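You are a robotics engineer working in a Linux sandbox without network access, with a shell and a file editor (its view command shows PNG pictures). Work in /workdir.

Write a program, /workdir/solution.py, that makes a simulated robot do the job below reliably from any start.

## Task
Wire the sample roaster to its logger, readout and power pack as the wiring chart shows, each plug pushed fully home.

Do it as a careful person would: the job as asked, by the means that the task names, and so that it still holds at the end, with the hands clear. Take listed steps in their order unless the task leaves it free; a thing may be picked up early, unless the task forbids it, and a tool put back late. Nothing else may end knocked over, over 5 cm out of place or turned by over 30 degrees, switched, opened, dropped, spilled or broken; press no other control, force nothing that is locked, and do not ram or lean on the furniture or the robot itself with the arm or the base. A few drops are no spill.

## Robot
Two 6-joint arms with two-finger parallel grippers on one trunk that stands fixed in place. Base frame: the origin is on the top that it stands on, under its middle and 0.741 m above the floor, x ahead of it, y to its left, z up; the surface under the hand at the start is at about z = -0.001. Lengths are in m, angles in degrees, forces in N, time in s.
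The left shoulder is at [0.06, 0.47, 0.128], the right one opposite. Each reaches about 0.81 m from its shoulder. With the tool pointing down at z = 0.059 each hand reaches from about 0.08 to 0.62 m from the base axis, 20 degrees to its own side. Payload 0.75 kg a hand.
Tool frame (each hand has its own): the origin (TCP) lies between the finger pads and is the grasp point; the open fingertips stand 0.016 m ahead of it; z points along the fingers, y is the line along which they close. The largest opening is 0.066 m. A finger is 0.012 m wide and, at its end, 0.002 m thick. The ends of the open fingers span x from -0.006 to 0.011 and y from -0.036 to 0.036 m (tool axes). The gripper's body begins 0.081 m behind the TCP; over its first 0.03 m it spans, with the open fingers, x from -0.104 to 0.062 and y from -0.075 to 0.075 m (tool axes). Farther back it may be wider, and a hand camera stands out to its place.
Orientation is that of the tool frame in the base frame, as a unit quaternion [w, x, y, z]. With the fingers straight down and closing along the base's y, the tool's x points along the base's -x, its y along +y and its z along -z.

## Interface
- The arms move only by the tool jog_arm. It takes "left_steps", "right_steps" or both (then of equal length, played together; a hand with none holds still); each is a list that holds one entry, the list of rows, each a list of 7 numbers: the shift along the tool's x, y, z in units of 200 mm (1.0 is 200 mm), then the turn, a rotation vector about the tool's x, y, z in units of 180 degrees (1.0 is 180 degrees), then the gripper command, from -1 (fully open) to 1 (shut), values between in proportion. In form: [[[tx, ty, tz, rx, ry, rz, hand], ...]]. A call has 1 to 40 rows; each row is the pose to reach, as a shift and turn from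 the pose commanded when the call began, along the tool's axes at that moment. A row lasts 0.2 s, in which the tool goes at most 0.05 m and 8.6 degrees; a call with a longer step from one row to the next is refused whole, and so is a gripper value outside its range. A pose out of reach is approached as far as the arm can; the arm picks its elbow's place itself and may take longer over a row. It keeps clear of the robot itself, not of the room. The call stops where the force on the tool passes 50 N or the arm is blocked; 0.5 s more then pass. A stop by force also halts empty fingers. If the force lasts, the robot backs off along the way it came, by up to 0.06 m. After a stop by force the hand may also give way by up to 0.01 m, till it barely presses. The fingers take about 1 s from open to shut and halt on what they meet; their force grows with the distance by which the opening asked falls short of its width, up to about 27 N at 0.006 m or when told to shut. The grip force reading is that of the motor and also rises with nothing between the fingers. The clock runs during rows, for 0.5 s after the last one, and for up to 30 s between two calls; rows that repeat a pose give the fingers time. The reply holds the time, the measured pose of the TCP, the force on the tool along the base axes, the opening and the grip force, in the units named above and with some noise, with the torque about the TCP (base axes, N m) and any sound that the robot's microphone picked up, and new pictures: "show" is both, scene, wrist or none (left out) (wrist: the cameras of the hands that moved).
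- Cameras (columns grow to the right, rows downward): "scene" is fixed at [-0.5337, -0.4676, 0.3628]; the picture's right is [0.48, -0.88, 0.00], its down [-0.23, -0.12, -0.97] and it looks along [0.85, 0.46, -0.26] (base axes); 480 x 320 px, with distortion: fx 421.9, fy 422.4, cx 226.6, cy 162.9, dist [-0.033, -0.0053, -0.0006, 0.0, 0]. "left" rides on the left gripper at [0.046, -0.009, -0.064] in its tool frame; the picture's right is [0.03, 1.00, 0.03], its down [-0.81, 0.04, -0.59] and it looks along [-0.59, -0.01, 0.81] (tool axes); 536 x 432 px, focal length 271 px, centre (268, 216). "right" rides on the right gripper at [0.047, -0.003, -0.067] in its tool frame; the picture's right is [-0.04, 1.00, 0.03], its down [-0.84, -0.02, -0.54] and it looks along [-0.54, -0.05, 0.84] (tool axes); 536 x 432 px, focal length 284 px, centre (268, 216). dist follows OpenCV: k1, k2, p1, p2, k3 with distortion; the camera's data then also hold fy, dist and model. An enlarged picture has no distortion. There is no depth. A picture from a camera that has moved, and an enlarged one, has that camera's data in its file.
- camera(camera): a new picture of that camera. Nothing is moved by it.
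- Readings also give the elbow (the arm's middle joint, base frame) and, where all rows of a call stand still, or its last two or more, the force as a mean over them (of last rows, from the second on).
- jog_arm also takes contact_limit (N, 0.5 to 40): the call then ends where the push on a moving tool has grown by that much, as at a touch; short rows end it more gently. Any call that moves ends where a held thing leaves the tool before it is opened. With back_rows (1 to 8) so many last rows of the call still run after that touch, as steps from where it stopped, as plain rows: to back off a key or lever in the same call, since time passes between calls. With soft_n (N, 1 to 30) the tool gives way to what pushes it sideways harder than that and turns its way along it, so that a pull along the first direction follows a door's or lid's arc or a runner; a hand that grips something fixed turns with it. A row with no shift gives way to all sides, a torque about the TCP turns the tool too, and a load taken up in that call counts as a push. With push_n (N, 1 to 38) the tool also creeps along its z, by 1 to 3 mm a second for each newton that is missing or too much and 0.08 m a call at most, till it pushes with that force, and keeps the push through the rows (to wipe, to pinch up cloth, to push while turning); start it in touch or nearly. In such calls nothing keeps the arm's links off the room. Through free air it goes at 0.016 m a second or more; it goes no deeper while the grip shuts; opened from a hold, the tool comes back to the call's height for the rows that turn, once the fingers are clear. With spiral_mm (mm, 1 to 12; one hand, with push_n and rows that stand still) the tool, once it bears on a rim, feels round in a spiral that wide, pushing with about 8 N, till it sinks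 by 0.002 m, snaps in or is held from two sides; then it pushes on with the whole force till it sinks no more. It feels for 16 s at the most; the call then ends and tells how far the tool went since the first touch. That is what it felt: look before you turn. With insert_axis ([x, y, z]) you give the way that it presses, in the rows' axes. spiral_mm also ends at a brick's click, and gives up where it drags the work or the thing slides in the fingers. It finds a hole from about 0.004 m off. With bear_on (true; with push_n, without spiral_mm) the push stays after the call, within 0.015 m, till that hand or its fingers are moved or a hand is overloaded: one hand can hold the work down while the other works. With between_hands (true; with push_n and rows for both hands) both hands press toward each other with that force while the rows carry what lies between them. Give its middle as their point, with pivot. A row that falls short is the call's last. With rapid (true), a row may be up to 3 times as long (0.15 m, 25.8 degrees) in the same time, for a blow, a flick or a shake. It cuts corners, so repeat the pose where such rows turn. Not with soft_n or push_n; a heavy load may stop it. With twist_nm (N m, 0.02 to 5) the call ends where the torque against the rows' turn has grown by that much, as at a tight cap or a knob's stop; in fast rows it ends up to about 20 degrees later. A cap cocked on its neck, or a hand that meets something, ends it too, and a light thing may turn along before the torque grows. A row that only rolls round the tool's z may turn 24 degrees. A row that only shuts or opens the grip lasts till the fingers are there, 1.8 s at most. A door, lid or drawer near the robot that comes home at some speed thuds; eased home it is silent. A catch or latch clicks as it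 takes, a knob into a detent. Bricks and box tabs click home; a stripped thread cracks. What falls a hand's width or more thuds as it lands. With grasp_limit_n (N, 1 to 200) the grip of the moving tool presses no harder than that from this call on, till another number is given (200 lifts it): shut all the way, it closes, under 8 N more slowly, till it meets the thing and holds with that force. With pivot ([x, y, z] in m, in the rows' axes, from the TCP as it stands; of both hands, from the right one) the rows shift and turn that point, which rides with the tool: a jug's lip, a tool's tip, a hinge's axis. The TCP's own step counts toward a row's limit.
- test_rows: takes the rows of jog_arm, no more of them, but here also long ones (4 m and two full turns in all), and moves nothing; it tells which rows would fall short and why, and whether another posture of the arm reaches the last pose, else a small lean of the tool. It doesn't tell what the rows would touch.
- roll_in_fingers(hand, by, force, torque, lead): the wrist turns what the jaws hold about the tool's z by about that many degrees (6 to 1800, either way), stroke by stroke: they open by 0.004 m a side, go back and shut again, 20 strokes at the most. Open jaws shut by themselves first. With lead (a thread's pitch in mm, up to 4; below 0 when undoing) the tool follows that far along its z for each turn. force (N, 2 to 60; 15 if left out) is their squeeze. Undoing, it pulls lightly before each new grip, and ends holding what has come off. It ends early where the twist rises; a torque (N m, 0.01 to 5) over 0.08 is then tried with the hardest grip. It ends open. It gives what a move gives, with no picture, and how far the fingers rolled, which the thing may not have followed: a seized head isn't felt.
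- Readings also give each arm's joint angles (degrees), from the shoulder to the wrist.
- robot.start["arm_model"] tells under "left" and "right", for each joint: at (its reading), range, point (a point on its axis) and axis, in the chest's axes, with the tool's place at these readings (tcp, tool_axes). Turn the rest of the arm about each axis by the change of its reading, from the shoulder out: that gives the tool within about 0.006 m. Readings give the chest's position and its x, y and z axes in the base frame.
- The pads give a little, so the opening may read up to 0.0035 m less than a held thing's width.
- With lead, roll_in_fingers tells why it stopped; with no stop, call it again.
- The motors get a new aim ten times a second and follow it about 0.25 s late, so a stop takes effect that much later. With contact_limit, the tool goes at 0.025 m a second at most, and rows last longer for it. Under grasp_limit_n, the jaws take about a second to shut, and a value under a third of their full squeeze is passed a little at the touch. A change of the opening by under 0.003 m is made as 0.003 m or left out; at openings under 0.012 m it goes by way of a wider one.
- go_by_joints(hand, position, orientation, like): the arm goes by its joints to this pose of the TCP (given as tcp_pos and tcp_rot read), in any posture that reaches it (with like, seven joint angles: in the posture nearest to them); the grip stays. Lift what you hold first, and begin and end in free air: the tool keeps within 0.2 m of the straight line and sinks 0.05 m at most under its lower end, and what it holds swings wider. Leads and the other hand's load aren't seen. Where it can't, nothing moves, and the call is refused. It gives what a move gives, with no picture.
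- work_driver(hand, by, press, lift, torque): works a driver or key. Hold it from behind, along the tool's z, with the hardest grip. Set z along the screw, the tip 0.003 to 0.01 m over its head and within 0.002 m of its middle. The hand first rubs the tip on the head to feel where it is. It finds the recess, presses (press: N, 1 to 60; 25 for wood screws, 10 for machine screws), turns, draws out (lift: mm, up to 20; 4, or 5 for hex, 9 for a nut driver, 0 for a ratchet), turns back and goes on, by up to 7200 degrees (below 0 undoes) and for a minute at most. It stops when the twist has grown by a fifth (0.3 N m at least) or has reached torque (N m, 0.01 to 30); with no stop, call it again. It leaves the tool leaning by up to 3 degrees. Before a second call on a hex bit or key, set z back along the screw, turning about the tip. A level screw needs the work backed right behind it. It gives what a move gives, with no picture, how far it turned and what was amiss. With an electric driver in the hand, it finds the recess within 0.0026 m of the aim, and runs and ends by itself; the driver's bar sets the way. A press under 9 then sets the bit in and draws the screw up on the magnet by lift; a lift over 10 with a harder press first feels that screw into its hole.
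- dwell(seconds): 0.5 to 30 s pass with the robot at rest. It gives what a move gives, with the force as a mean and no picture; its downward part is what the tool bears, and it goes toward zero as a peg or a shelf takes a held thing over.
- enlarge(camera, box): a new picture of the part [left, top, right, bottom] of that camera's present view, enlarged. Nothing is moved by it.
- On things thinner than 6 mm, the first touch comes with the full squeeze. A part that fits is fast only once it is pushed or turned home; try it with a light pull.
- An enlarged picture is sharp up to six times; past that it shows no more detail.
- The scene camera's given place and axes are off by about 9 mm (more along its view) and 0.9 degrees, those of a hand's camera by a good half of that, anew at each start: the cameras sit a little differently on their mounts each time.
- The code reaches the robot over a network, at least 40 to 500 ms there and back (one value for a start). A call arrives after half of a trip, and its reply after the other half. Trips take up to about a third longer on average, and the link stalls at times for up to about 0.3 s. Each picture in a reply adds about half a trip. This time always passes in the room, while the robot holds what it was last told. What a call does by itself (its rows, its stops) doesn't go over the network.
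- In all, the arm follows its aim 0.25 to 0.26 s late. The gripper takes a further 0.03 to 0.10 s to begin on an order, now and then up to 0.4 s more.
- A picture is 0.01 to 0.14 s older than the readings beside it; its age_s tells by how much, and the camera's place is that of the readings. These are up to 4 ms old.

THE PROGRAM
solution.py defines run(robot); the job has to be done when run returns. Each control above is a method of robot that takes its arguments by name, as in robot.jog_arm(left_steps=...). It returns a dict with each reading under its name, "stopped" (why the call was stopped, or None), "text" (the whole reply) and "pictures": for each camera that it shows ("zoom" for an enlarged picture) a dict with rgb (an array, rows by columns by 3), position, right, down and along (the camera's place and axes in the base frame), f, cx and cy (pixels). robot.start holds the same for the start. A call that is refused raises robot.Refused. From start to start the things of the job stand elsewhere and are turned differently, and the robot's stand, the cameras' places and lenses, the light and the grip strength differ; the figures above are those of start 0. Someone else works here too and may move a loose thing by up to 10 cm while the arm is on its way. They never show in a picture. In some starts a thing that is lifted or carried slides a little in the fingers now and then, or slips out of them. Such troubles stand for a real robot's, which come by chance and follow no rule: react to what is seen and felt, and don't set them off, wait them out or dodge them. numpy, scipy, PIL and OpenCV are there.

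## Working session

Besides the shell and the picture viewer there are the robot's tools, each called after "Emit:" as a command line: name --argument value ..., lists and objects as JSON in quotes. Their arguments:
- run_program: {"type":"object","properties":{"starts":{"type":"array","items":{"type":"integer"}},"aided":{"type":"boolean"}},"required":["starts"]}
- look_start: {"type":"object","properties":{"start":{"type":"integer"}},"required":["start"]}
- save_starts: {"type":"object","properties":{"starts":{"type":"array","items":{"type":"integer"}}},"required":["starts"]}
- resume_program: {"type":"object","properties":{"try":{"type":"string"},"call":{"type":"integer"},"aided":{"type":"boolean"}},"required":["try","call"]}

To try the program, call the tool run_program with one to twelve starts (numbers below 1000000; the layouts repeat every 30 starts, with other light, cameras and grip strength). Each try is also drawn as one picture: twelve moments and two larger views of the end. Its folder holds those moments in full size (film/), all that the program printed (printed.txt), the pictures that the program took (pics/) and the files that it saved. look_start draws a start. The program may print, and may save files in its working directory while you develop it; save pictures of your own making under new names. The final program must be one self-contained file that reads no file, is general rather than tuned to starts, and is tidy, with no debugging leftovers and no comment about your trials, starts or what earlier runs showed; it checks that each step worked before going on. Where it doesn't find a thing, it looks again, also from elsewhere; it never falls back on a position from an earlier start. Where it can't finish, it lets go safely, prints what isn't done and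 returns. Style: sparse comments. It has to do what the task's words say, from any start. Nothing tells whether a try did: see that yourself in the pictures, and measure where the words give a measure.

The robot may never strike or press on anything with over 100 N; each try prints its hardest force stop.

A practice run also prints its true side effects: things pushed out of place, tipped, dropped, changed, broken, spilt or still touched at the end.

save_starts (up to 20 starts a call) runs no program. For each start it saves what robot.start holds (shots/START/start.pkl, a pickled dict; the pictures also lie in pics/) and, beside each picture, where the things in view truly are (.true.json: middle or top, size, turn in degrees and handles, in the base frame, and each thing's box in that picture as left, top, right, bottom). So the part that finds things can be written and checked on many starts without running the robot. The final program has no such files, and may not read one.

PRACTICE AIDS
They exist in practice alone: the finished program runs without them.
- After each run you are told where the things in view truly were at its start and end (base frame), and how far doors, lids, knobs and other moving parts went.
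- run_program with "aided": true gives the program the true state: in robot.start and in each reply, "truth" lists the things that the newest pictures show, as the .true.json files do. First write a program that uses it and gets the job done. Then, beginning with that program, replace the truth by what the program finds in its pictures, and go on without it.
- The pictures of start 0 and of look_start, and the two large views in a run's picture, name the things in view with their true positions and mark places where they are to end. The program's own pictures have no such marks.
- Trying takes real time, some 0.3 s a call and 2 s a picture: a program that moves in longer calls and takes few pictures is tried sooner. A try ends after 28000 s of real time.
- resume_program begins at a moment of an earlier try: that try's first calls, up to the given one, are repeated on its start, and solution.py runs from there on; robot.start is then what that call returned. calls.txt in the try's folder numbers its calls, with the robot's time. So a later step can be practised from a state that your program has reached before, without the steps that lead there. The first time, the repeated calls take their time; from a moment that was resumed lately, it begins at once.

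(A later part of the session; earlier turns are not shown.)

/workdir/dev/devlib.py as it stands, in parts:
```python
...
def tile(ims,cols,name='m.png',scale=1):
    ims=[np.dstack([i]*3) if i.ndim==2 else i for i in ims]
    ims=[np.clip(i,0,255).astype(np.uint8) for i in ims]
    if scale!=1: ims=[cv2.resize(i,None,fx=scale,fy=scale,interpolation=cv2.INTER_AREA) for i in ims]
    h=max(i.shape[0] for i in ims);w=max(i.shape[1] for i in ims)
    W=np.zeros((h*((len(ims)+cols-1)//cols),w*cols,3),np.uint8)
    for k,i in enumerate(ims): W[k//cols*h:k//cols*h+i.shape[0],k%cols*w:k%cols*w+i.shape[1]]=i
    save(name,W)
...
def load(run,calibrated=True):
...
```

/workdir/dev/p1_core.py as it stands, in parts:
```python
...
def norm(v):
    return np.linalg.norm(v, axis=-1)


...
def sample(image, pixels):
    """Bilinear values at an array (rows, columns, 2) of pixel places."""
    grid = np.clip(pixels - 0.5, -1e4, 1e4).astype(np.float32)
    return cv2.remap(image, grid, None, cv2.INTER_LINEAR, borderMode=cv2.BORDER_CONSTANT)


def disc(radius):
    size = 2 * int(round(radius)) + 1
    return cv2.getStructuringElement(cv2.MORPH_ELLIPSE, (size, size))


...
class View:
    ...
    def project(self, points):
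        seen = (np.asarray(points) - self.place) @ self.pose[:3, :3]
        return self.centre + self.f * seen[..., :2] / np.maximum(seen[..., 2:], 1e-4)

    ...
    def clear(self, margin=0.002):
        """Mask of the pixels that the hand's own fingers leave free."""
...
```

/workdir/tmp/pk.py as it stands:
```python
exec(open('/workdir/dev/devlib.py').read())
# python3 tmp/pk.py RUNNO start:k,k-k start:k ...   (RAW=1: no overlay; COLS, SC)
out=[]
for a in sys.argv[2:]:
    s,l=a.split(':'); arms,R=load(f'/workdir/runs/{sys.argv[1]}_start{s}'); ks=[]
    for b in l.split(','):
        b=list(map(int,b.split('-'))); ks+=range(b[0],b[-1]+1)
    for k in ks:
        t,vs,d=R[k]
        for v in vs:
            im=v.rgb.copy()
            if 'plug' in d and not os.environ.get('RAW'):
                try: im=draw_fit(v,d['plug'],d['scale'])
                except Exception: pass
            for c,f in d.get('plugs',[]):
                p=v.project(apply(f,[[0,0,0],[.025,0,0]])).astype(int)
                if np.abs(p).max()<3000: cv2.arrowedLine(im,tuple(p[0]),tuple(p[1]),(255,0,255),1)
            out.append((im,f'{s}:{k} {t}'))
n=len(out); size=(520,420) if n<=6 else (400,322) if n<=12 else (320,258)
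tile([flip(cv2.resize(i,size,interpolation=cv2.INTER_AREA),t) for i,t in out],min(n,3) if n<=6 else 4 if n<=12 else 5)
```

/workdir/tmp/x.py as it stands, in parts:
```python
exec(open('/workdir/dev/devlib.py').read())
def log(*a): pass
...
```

View /workdir/runs/019_start124/film.png

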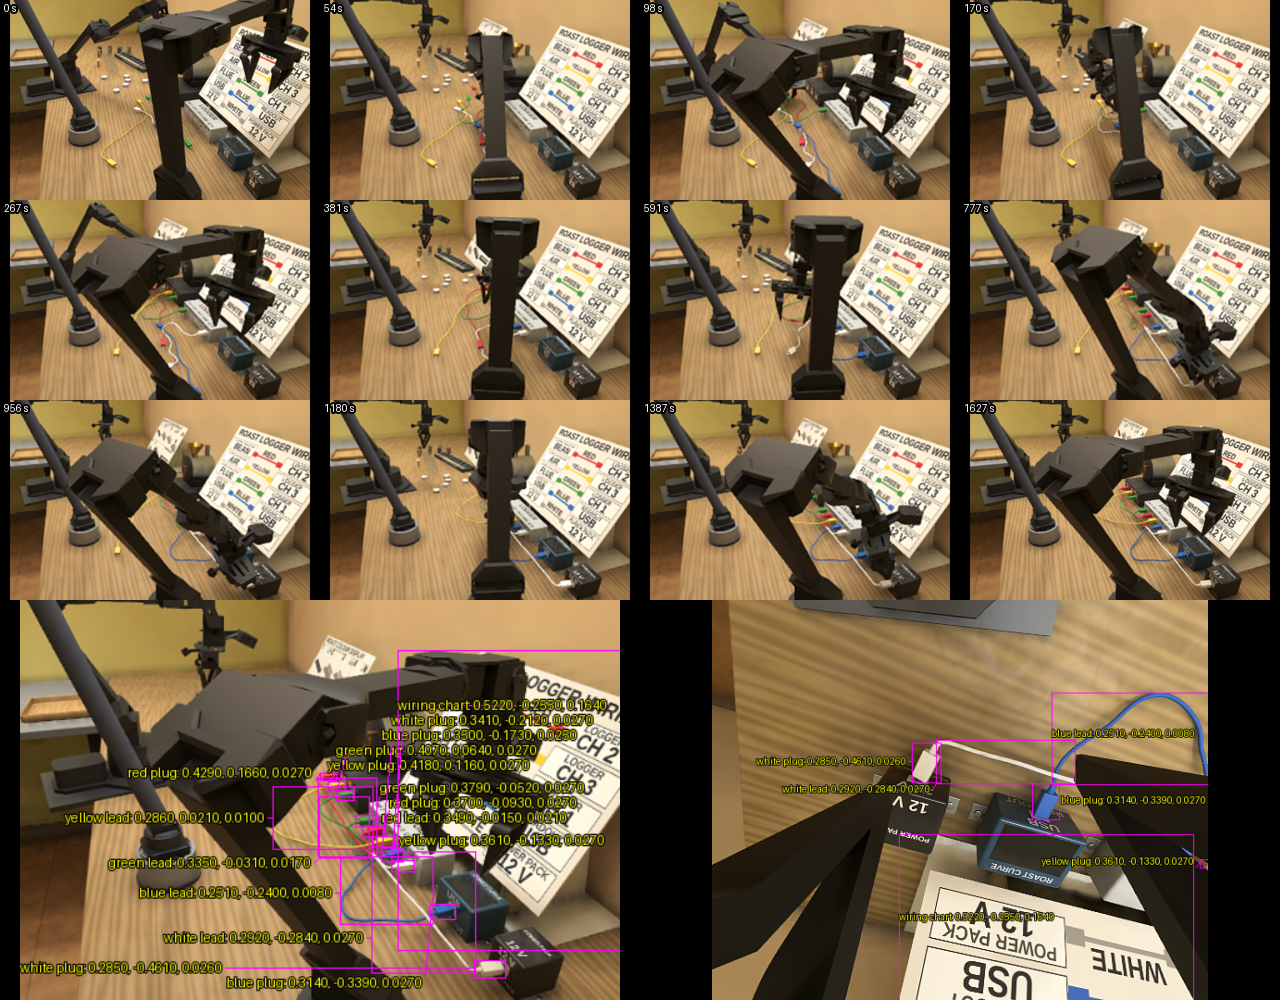

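```bash
cd /workdir; cat > tmp/m0.py <<'E'
exec(open('/workdir/dev/devlib.py').read())
out=[]
for s in sys.argv[2:]:
    arms,R=load(f'/workdir/runs/{sys.argv[1]}_start{s}')
    vs=[v[0] for k,(t,v,d) in enumerate(R) if t=='top'][:8]
    x,y=np.mgrid[0.48:0.02:-0.0009,0.34:-0.38:-0.0009]
    g=np.dstack([x,y,np.zeros_like(x)])
    im=np.zeros(g.shape,np.uint8);best=np.zeros(g.shape[:2])
    for v in vs:
        p=v.project(g);a=g-v.place;m=(sample(cv2.erode(v.clear(),disc(2),borderValue=0),p)>0)*(-a[...,2]/norm(a))
        ok=m>best;im[ok]=sample(v.rgb,p)[ok];best=np.maximum(best,m)
    cv2.putText(im,s,(4,22),0,0.7,(0,255,255),2); out.append(im)
tile(out,2)
E
python3 tmp/m0.py 019 120 122 124 131
```

```text
(no output)
```

View /workdir/tmp/m.png

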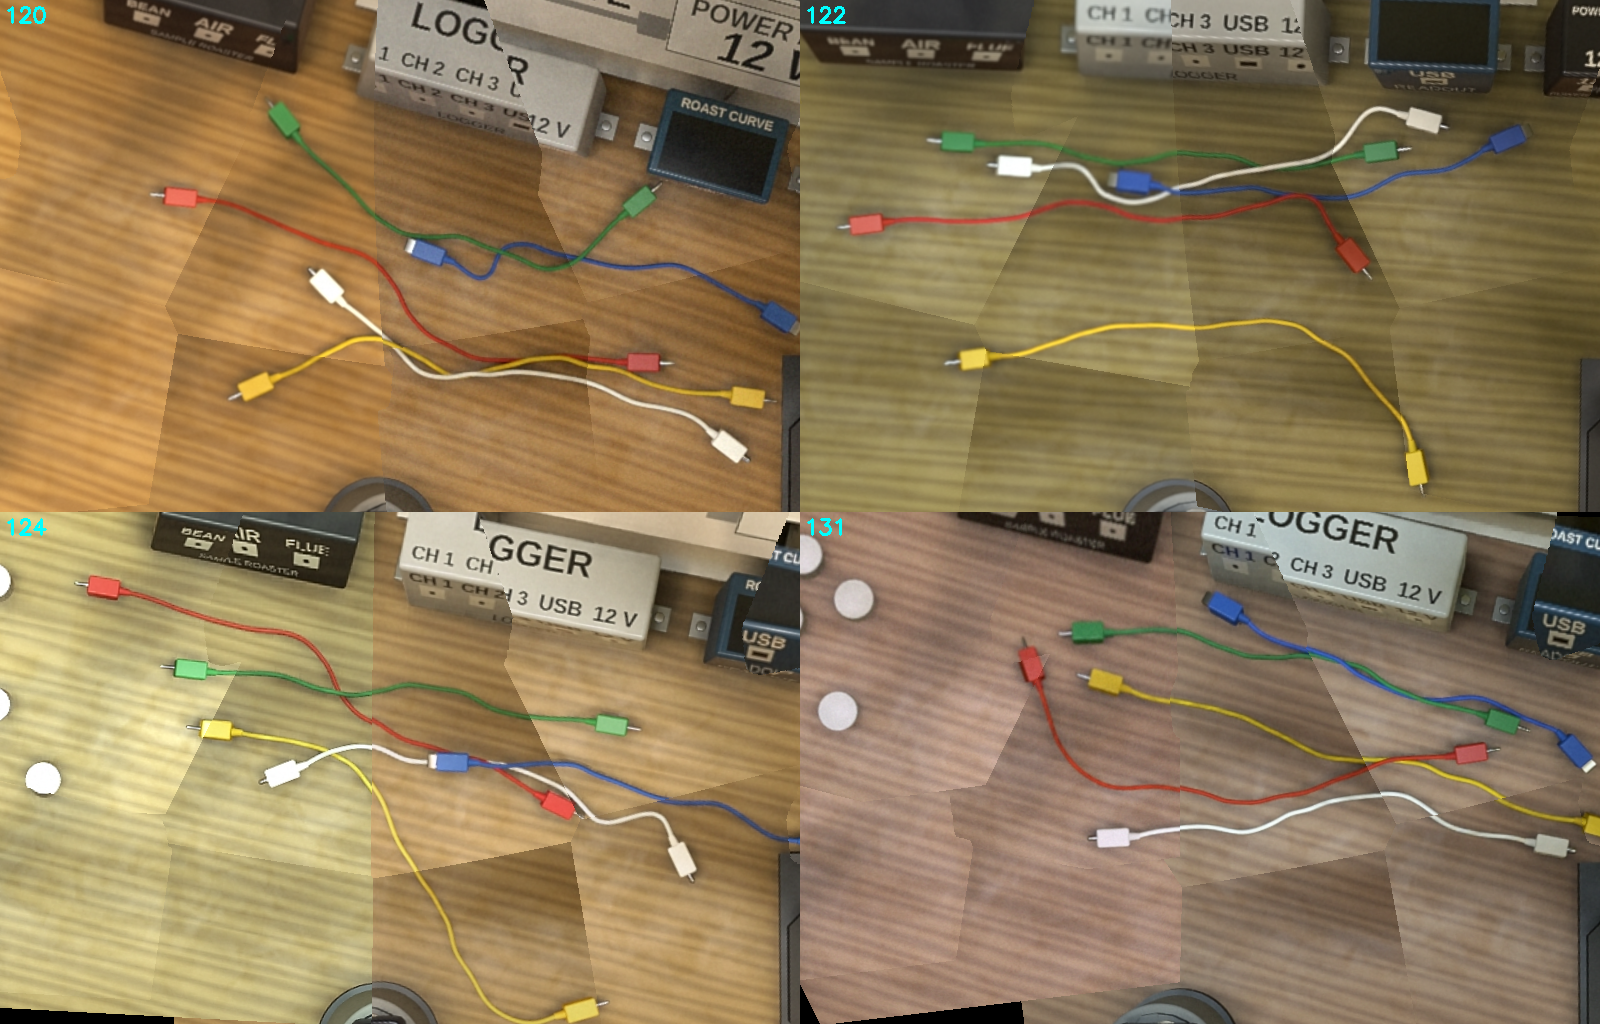

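```bash
cd /workdir
grep -H -B4 -E 'did not get where|no clear way' runs/019_start12{0,1,9}/log.txt | sed 's/runs.019_start//; s/.log.txt//; s/  */ /g' | cut -c1-200; grep -h '!!' runs/019*/log.txt | sed 's/.*!! //; s/red\|green\|blue\|white\|yellow/C/; s/left\|right/S/' | sort | uniq -c | sort -rn; grep -c search runs/019*/log.txt | sed 's/runs.019_start//; s/.log.txt//' | tr '\n' ' '
```

```text
120-[ 64] inspect white [0.2197 0.0544 0.0039] 44 0.98 d [-0.177 0.007]
120-[ 65] tow 0.21 11 right [-0.068 0.059 0. ]
120-[ 65] down [ 0.5 0.1 -1.1]
120-[ 66] cord 3.1
120:[ 66] !! trouble the right hand has no clear way
--
121-[ 51] shove 12 [-2.1 -0.6 1.5] False
121-[ 51] ~ 308.0 ['heard: pop']
121-[ 51] shove 20 [-73.9 46.2 -11.2] False
121-[ 51] shove 27 [-114.1 68.1 -10.5] False
121:[ 51] !! trouble the right arm did not get where it was sent
--
121-[115] inspect blue [0.3963 0.0935 0.0034] 58 0.83 d [-0.068 0.006]
121-[116] tow 0.2 19 left [-0.116 -0.031 0. ]
121-[116] down [-1.1 -2.6 -2.4]
121-[117] cord 2.8
121:[117] !! trouble the left arm did not get where it was sent
--
129-[134] hover [ 4.2 -2.6 -0.3] [-0.02 -0. 1. ] 0.93 z 7.0
129-[135] hover [-0.1 -0.4 -0.6] [-0.01 -0.01 1. ] 0.95 z 6.4
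129-[136] miss [-0.7 1.5 1.3]
129-[136] shut 15.0
129:[136] !! trouble the left arm did not get where it was sent
     34 trouble the seat of the C plug cannot be seen
     22 trouble something is in front of the socket for the C plug
     14 trouble the fingers do not hold the C plug alone
     12 trouble no hand can get at the C plug
      8 trouble the S arm did not get where it was sent
      6 trouble the C plug is no longer where it was
      4 trouble the C plug does not lie as it seemed to
      3 trouble the fingers do not get down beside the C plug
      1 trouble the plug has slid too far in the fingers
      1 trouble the S hand has no clear way
      1 trouble the S hand has met something
      1 trouble the S arm cannot reach a pose
120:13 121:1 122:8 123:7 124:8 125:0 126:1 127:22 128:7 129:8 130:6 131:10 
```

```bash
cd /workdir && sed -n '/^\[136\]/,/^\[141\]/p' runs/019_start129/log.txt | sed 's/  */ /g' | cut -c1-160 | head -20; echo; grep -H -B2 'no hand can get' runs/019*/log.txt | grep inspect | sed 's/runs.019_start//; s/.log.txt//; s/  */ /g' | cut -c1-160; echo; grep -E 'search|== next' runs/019_start127/log.txt | sed 's/  */ /g; s/== next//; s/search/s/; s/\(\.[0-9][0-9]\)[0-9]*/\1/g; s/ -\?0.00 \?\]/]/' | tr '\n' ';' | cut -c1-1500; python3 tmp/pk.py 019 121:114-117 129:135-138
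```

```text
[136] miss [-0.7 1.5 1.3]
[136] shut 15.0
[136] !! trouble the left arm did not get where it was sent
[136] lay down [ 0.301 -0.0528 -0.0008] -9
[138] == next white 7
[139] inspect white [ 0.2905 -0.0187 0.0007] 121 0.87 d [-0.119 0.008]
[140] grip 0.02 right 25 0 False winding 130
[140] hover [ 1.1 -1.8 1.2] [0.07 0.08 0.99] 0.89 z 9.0
[141] hover [-0.5 1. -1.3] [0.04 0.14 0.99] 0.72 z 7.7

122-[129] inspect blue [ 0.3205 -0.0083 0.0066] 69 0.74 d [-0.087 0.01 ]
124-[ 30] inspect red [ 0.217 -0.1615 0.002 ] -116 0.92 d [-0.15 0.008]
124-[ 57] inspect red [ 0.2302 -0.1623 0.0012] -117 0.93 d [-0.137 0.007]
124-[ 59] inspect red [ 0.2298 -0.162 0.0017] -116 0.96 d [-0.138 0.008]
125-[112] inspect green [0.3029 0.0343 0.0016] 119 0.97 d [-0.142 0.009]
125-[114] inspect green [0.3017 0.0344 0.0018] 119 1.0 d [-0.144 0.009]
125-[116] inspect green [0.3007 0.0353 0.0015] 119 0.94 d [-0.145 0.009]
125-[126] inspect green [0.3027 0.0341 0.0016] 119 0.97 d [-0.142 0.009]
127-[ 20] inspect blue [ 0.2818 -0.4394 0.005 ] -100 0.96 d [-0.026 0.007]
131-[219] inspect red [ 0.3248 0.0134 -0.0035] -98 0.6 d [-0.106 0.006]
131-[221] inspect red [ 0.3249 0.0132 -0.003 ] -100 0.59 d [-0.106 0.007]
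131-[223] inspect red [ 0.325 0.0134 -0.0027] -100 0.58 d [-0.106 0.007]

[ 10]  green 3;[ 18] s white [0.19 0.02];[ 19]  blue 8;[ 22]  red 4;[ 30]  blue 6;[ 34]  blue 8;[ 40]  blue 6;[ 48]  red 0;[ 56]  green 2;[ 63]  white 9;[ 75] s white [ 0.24 -0.39];[ 76] s white [ 0.20 -0.33];[ 77] s white [ 0.15 -0.32];[ 78]  white 9;[ 85] s white [ 0.25 -0.34];[ 86] s white [ 0.29 -0.40];[ 87] s white [ 0.20 -0.33];[ 88]  yellow 5;[ 96] s white [0.35 0.45];[ 97] s white [0.30 0.46];[ 98] s white [0.25 0.47];[ 99]  yellow 1;[107] s white [ 0.25 -0.34];[108] s white [ 0.29 -0.40];[109] s white [ 0.20 -0.33];[110]  blue 8;[115] s white [ 0.24 -0.39];[116] s white [ 0.25 -0.34];[117] s white [ 0.16 -0.27];[118]  blue 8;[125] s white [ 0.25 -0.34];[126] s white [ 0.29 -0.40];[127] s white [ 0.20 -0.33];[128] s white [ 0.21 -0.28];[129] s white [ 0.18 -0.22];[130] s white [ 0.19 -0.17];[131]  white 7;
```

View /workdir/tmp/m.png

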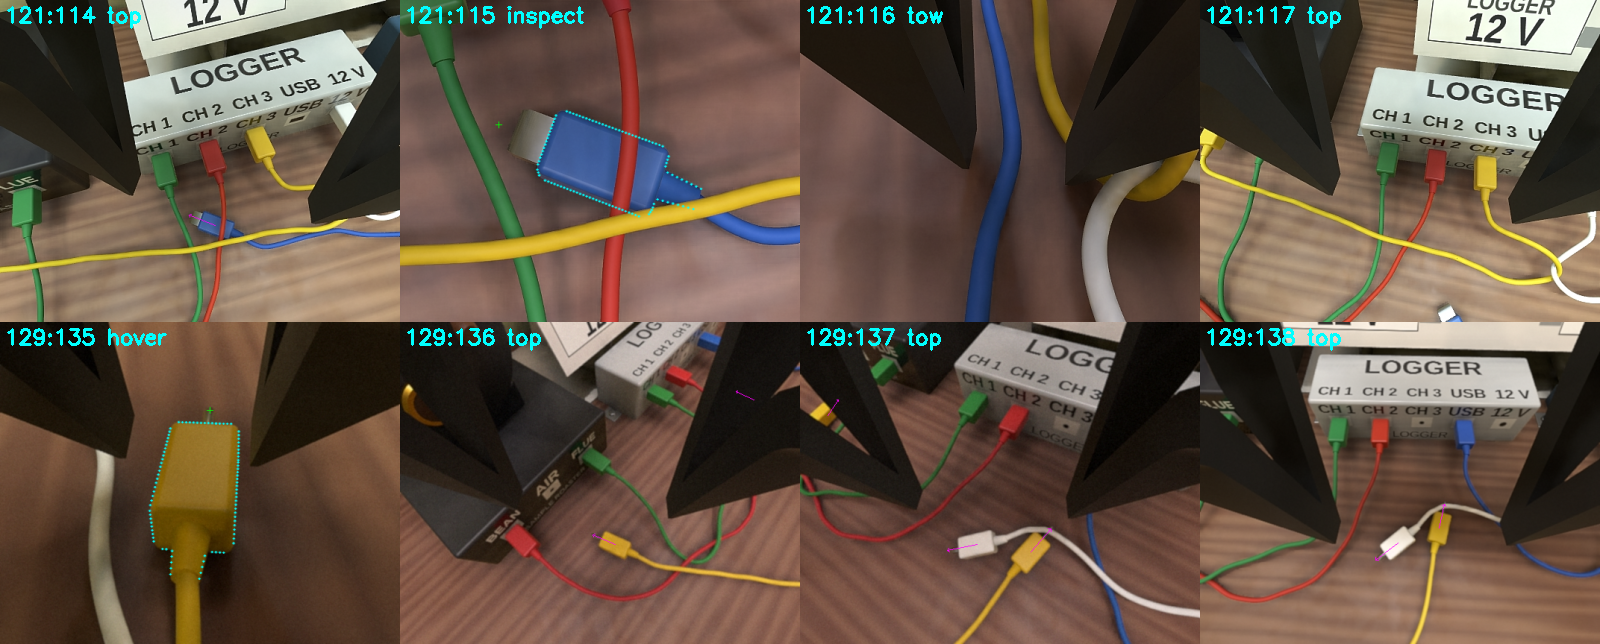

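```bash
cd /workdir && python3 tmp/pk.py 019 127:18,85-87,127-130 125:111,112 124:56,57
```

```text
(no output)
```

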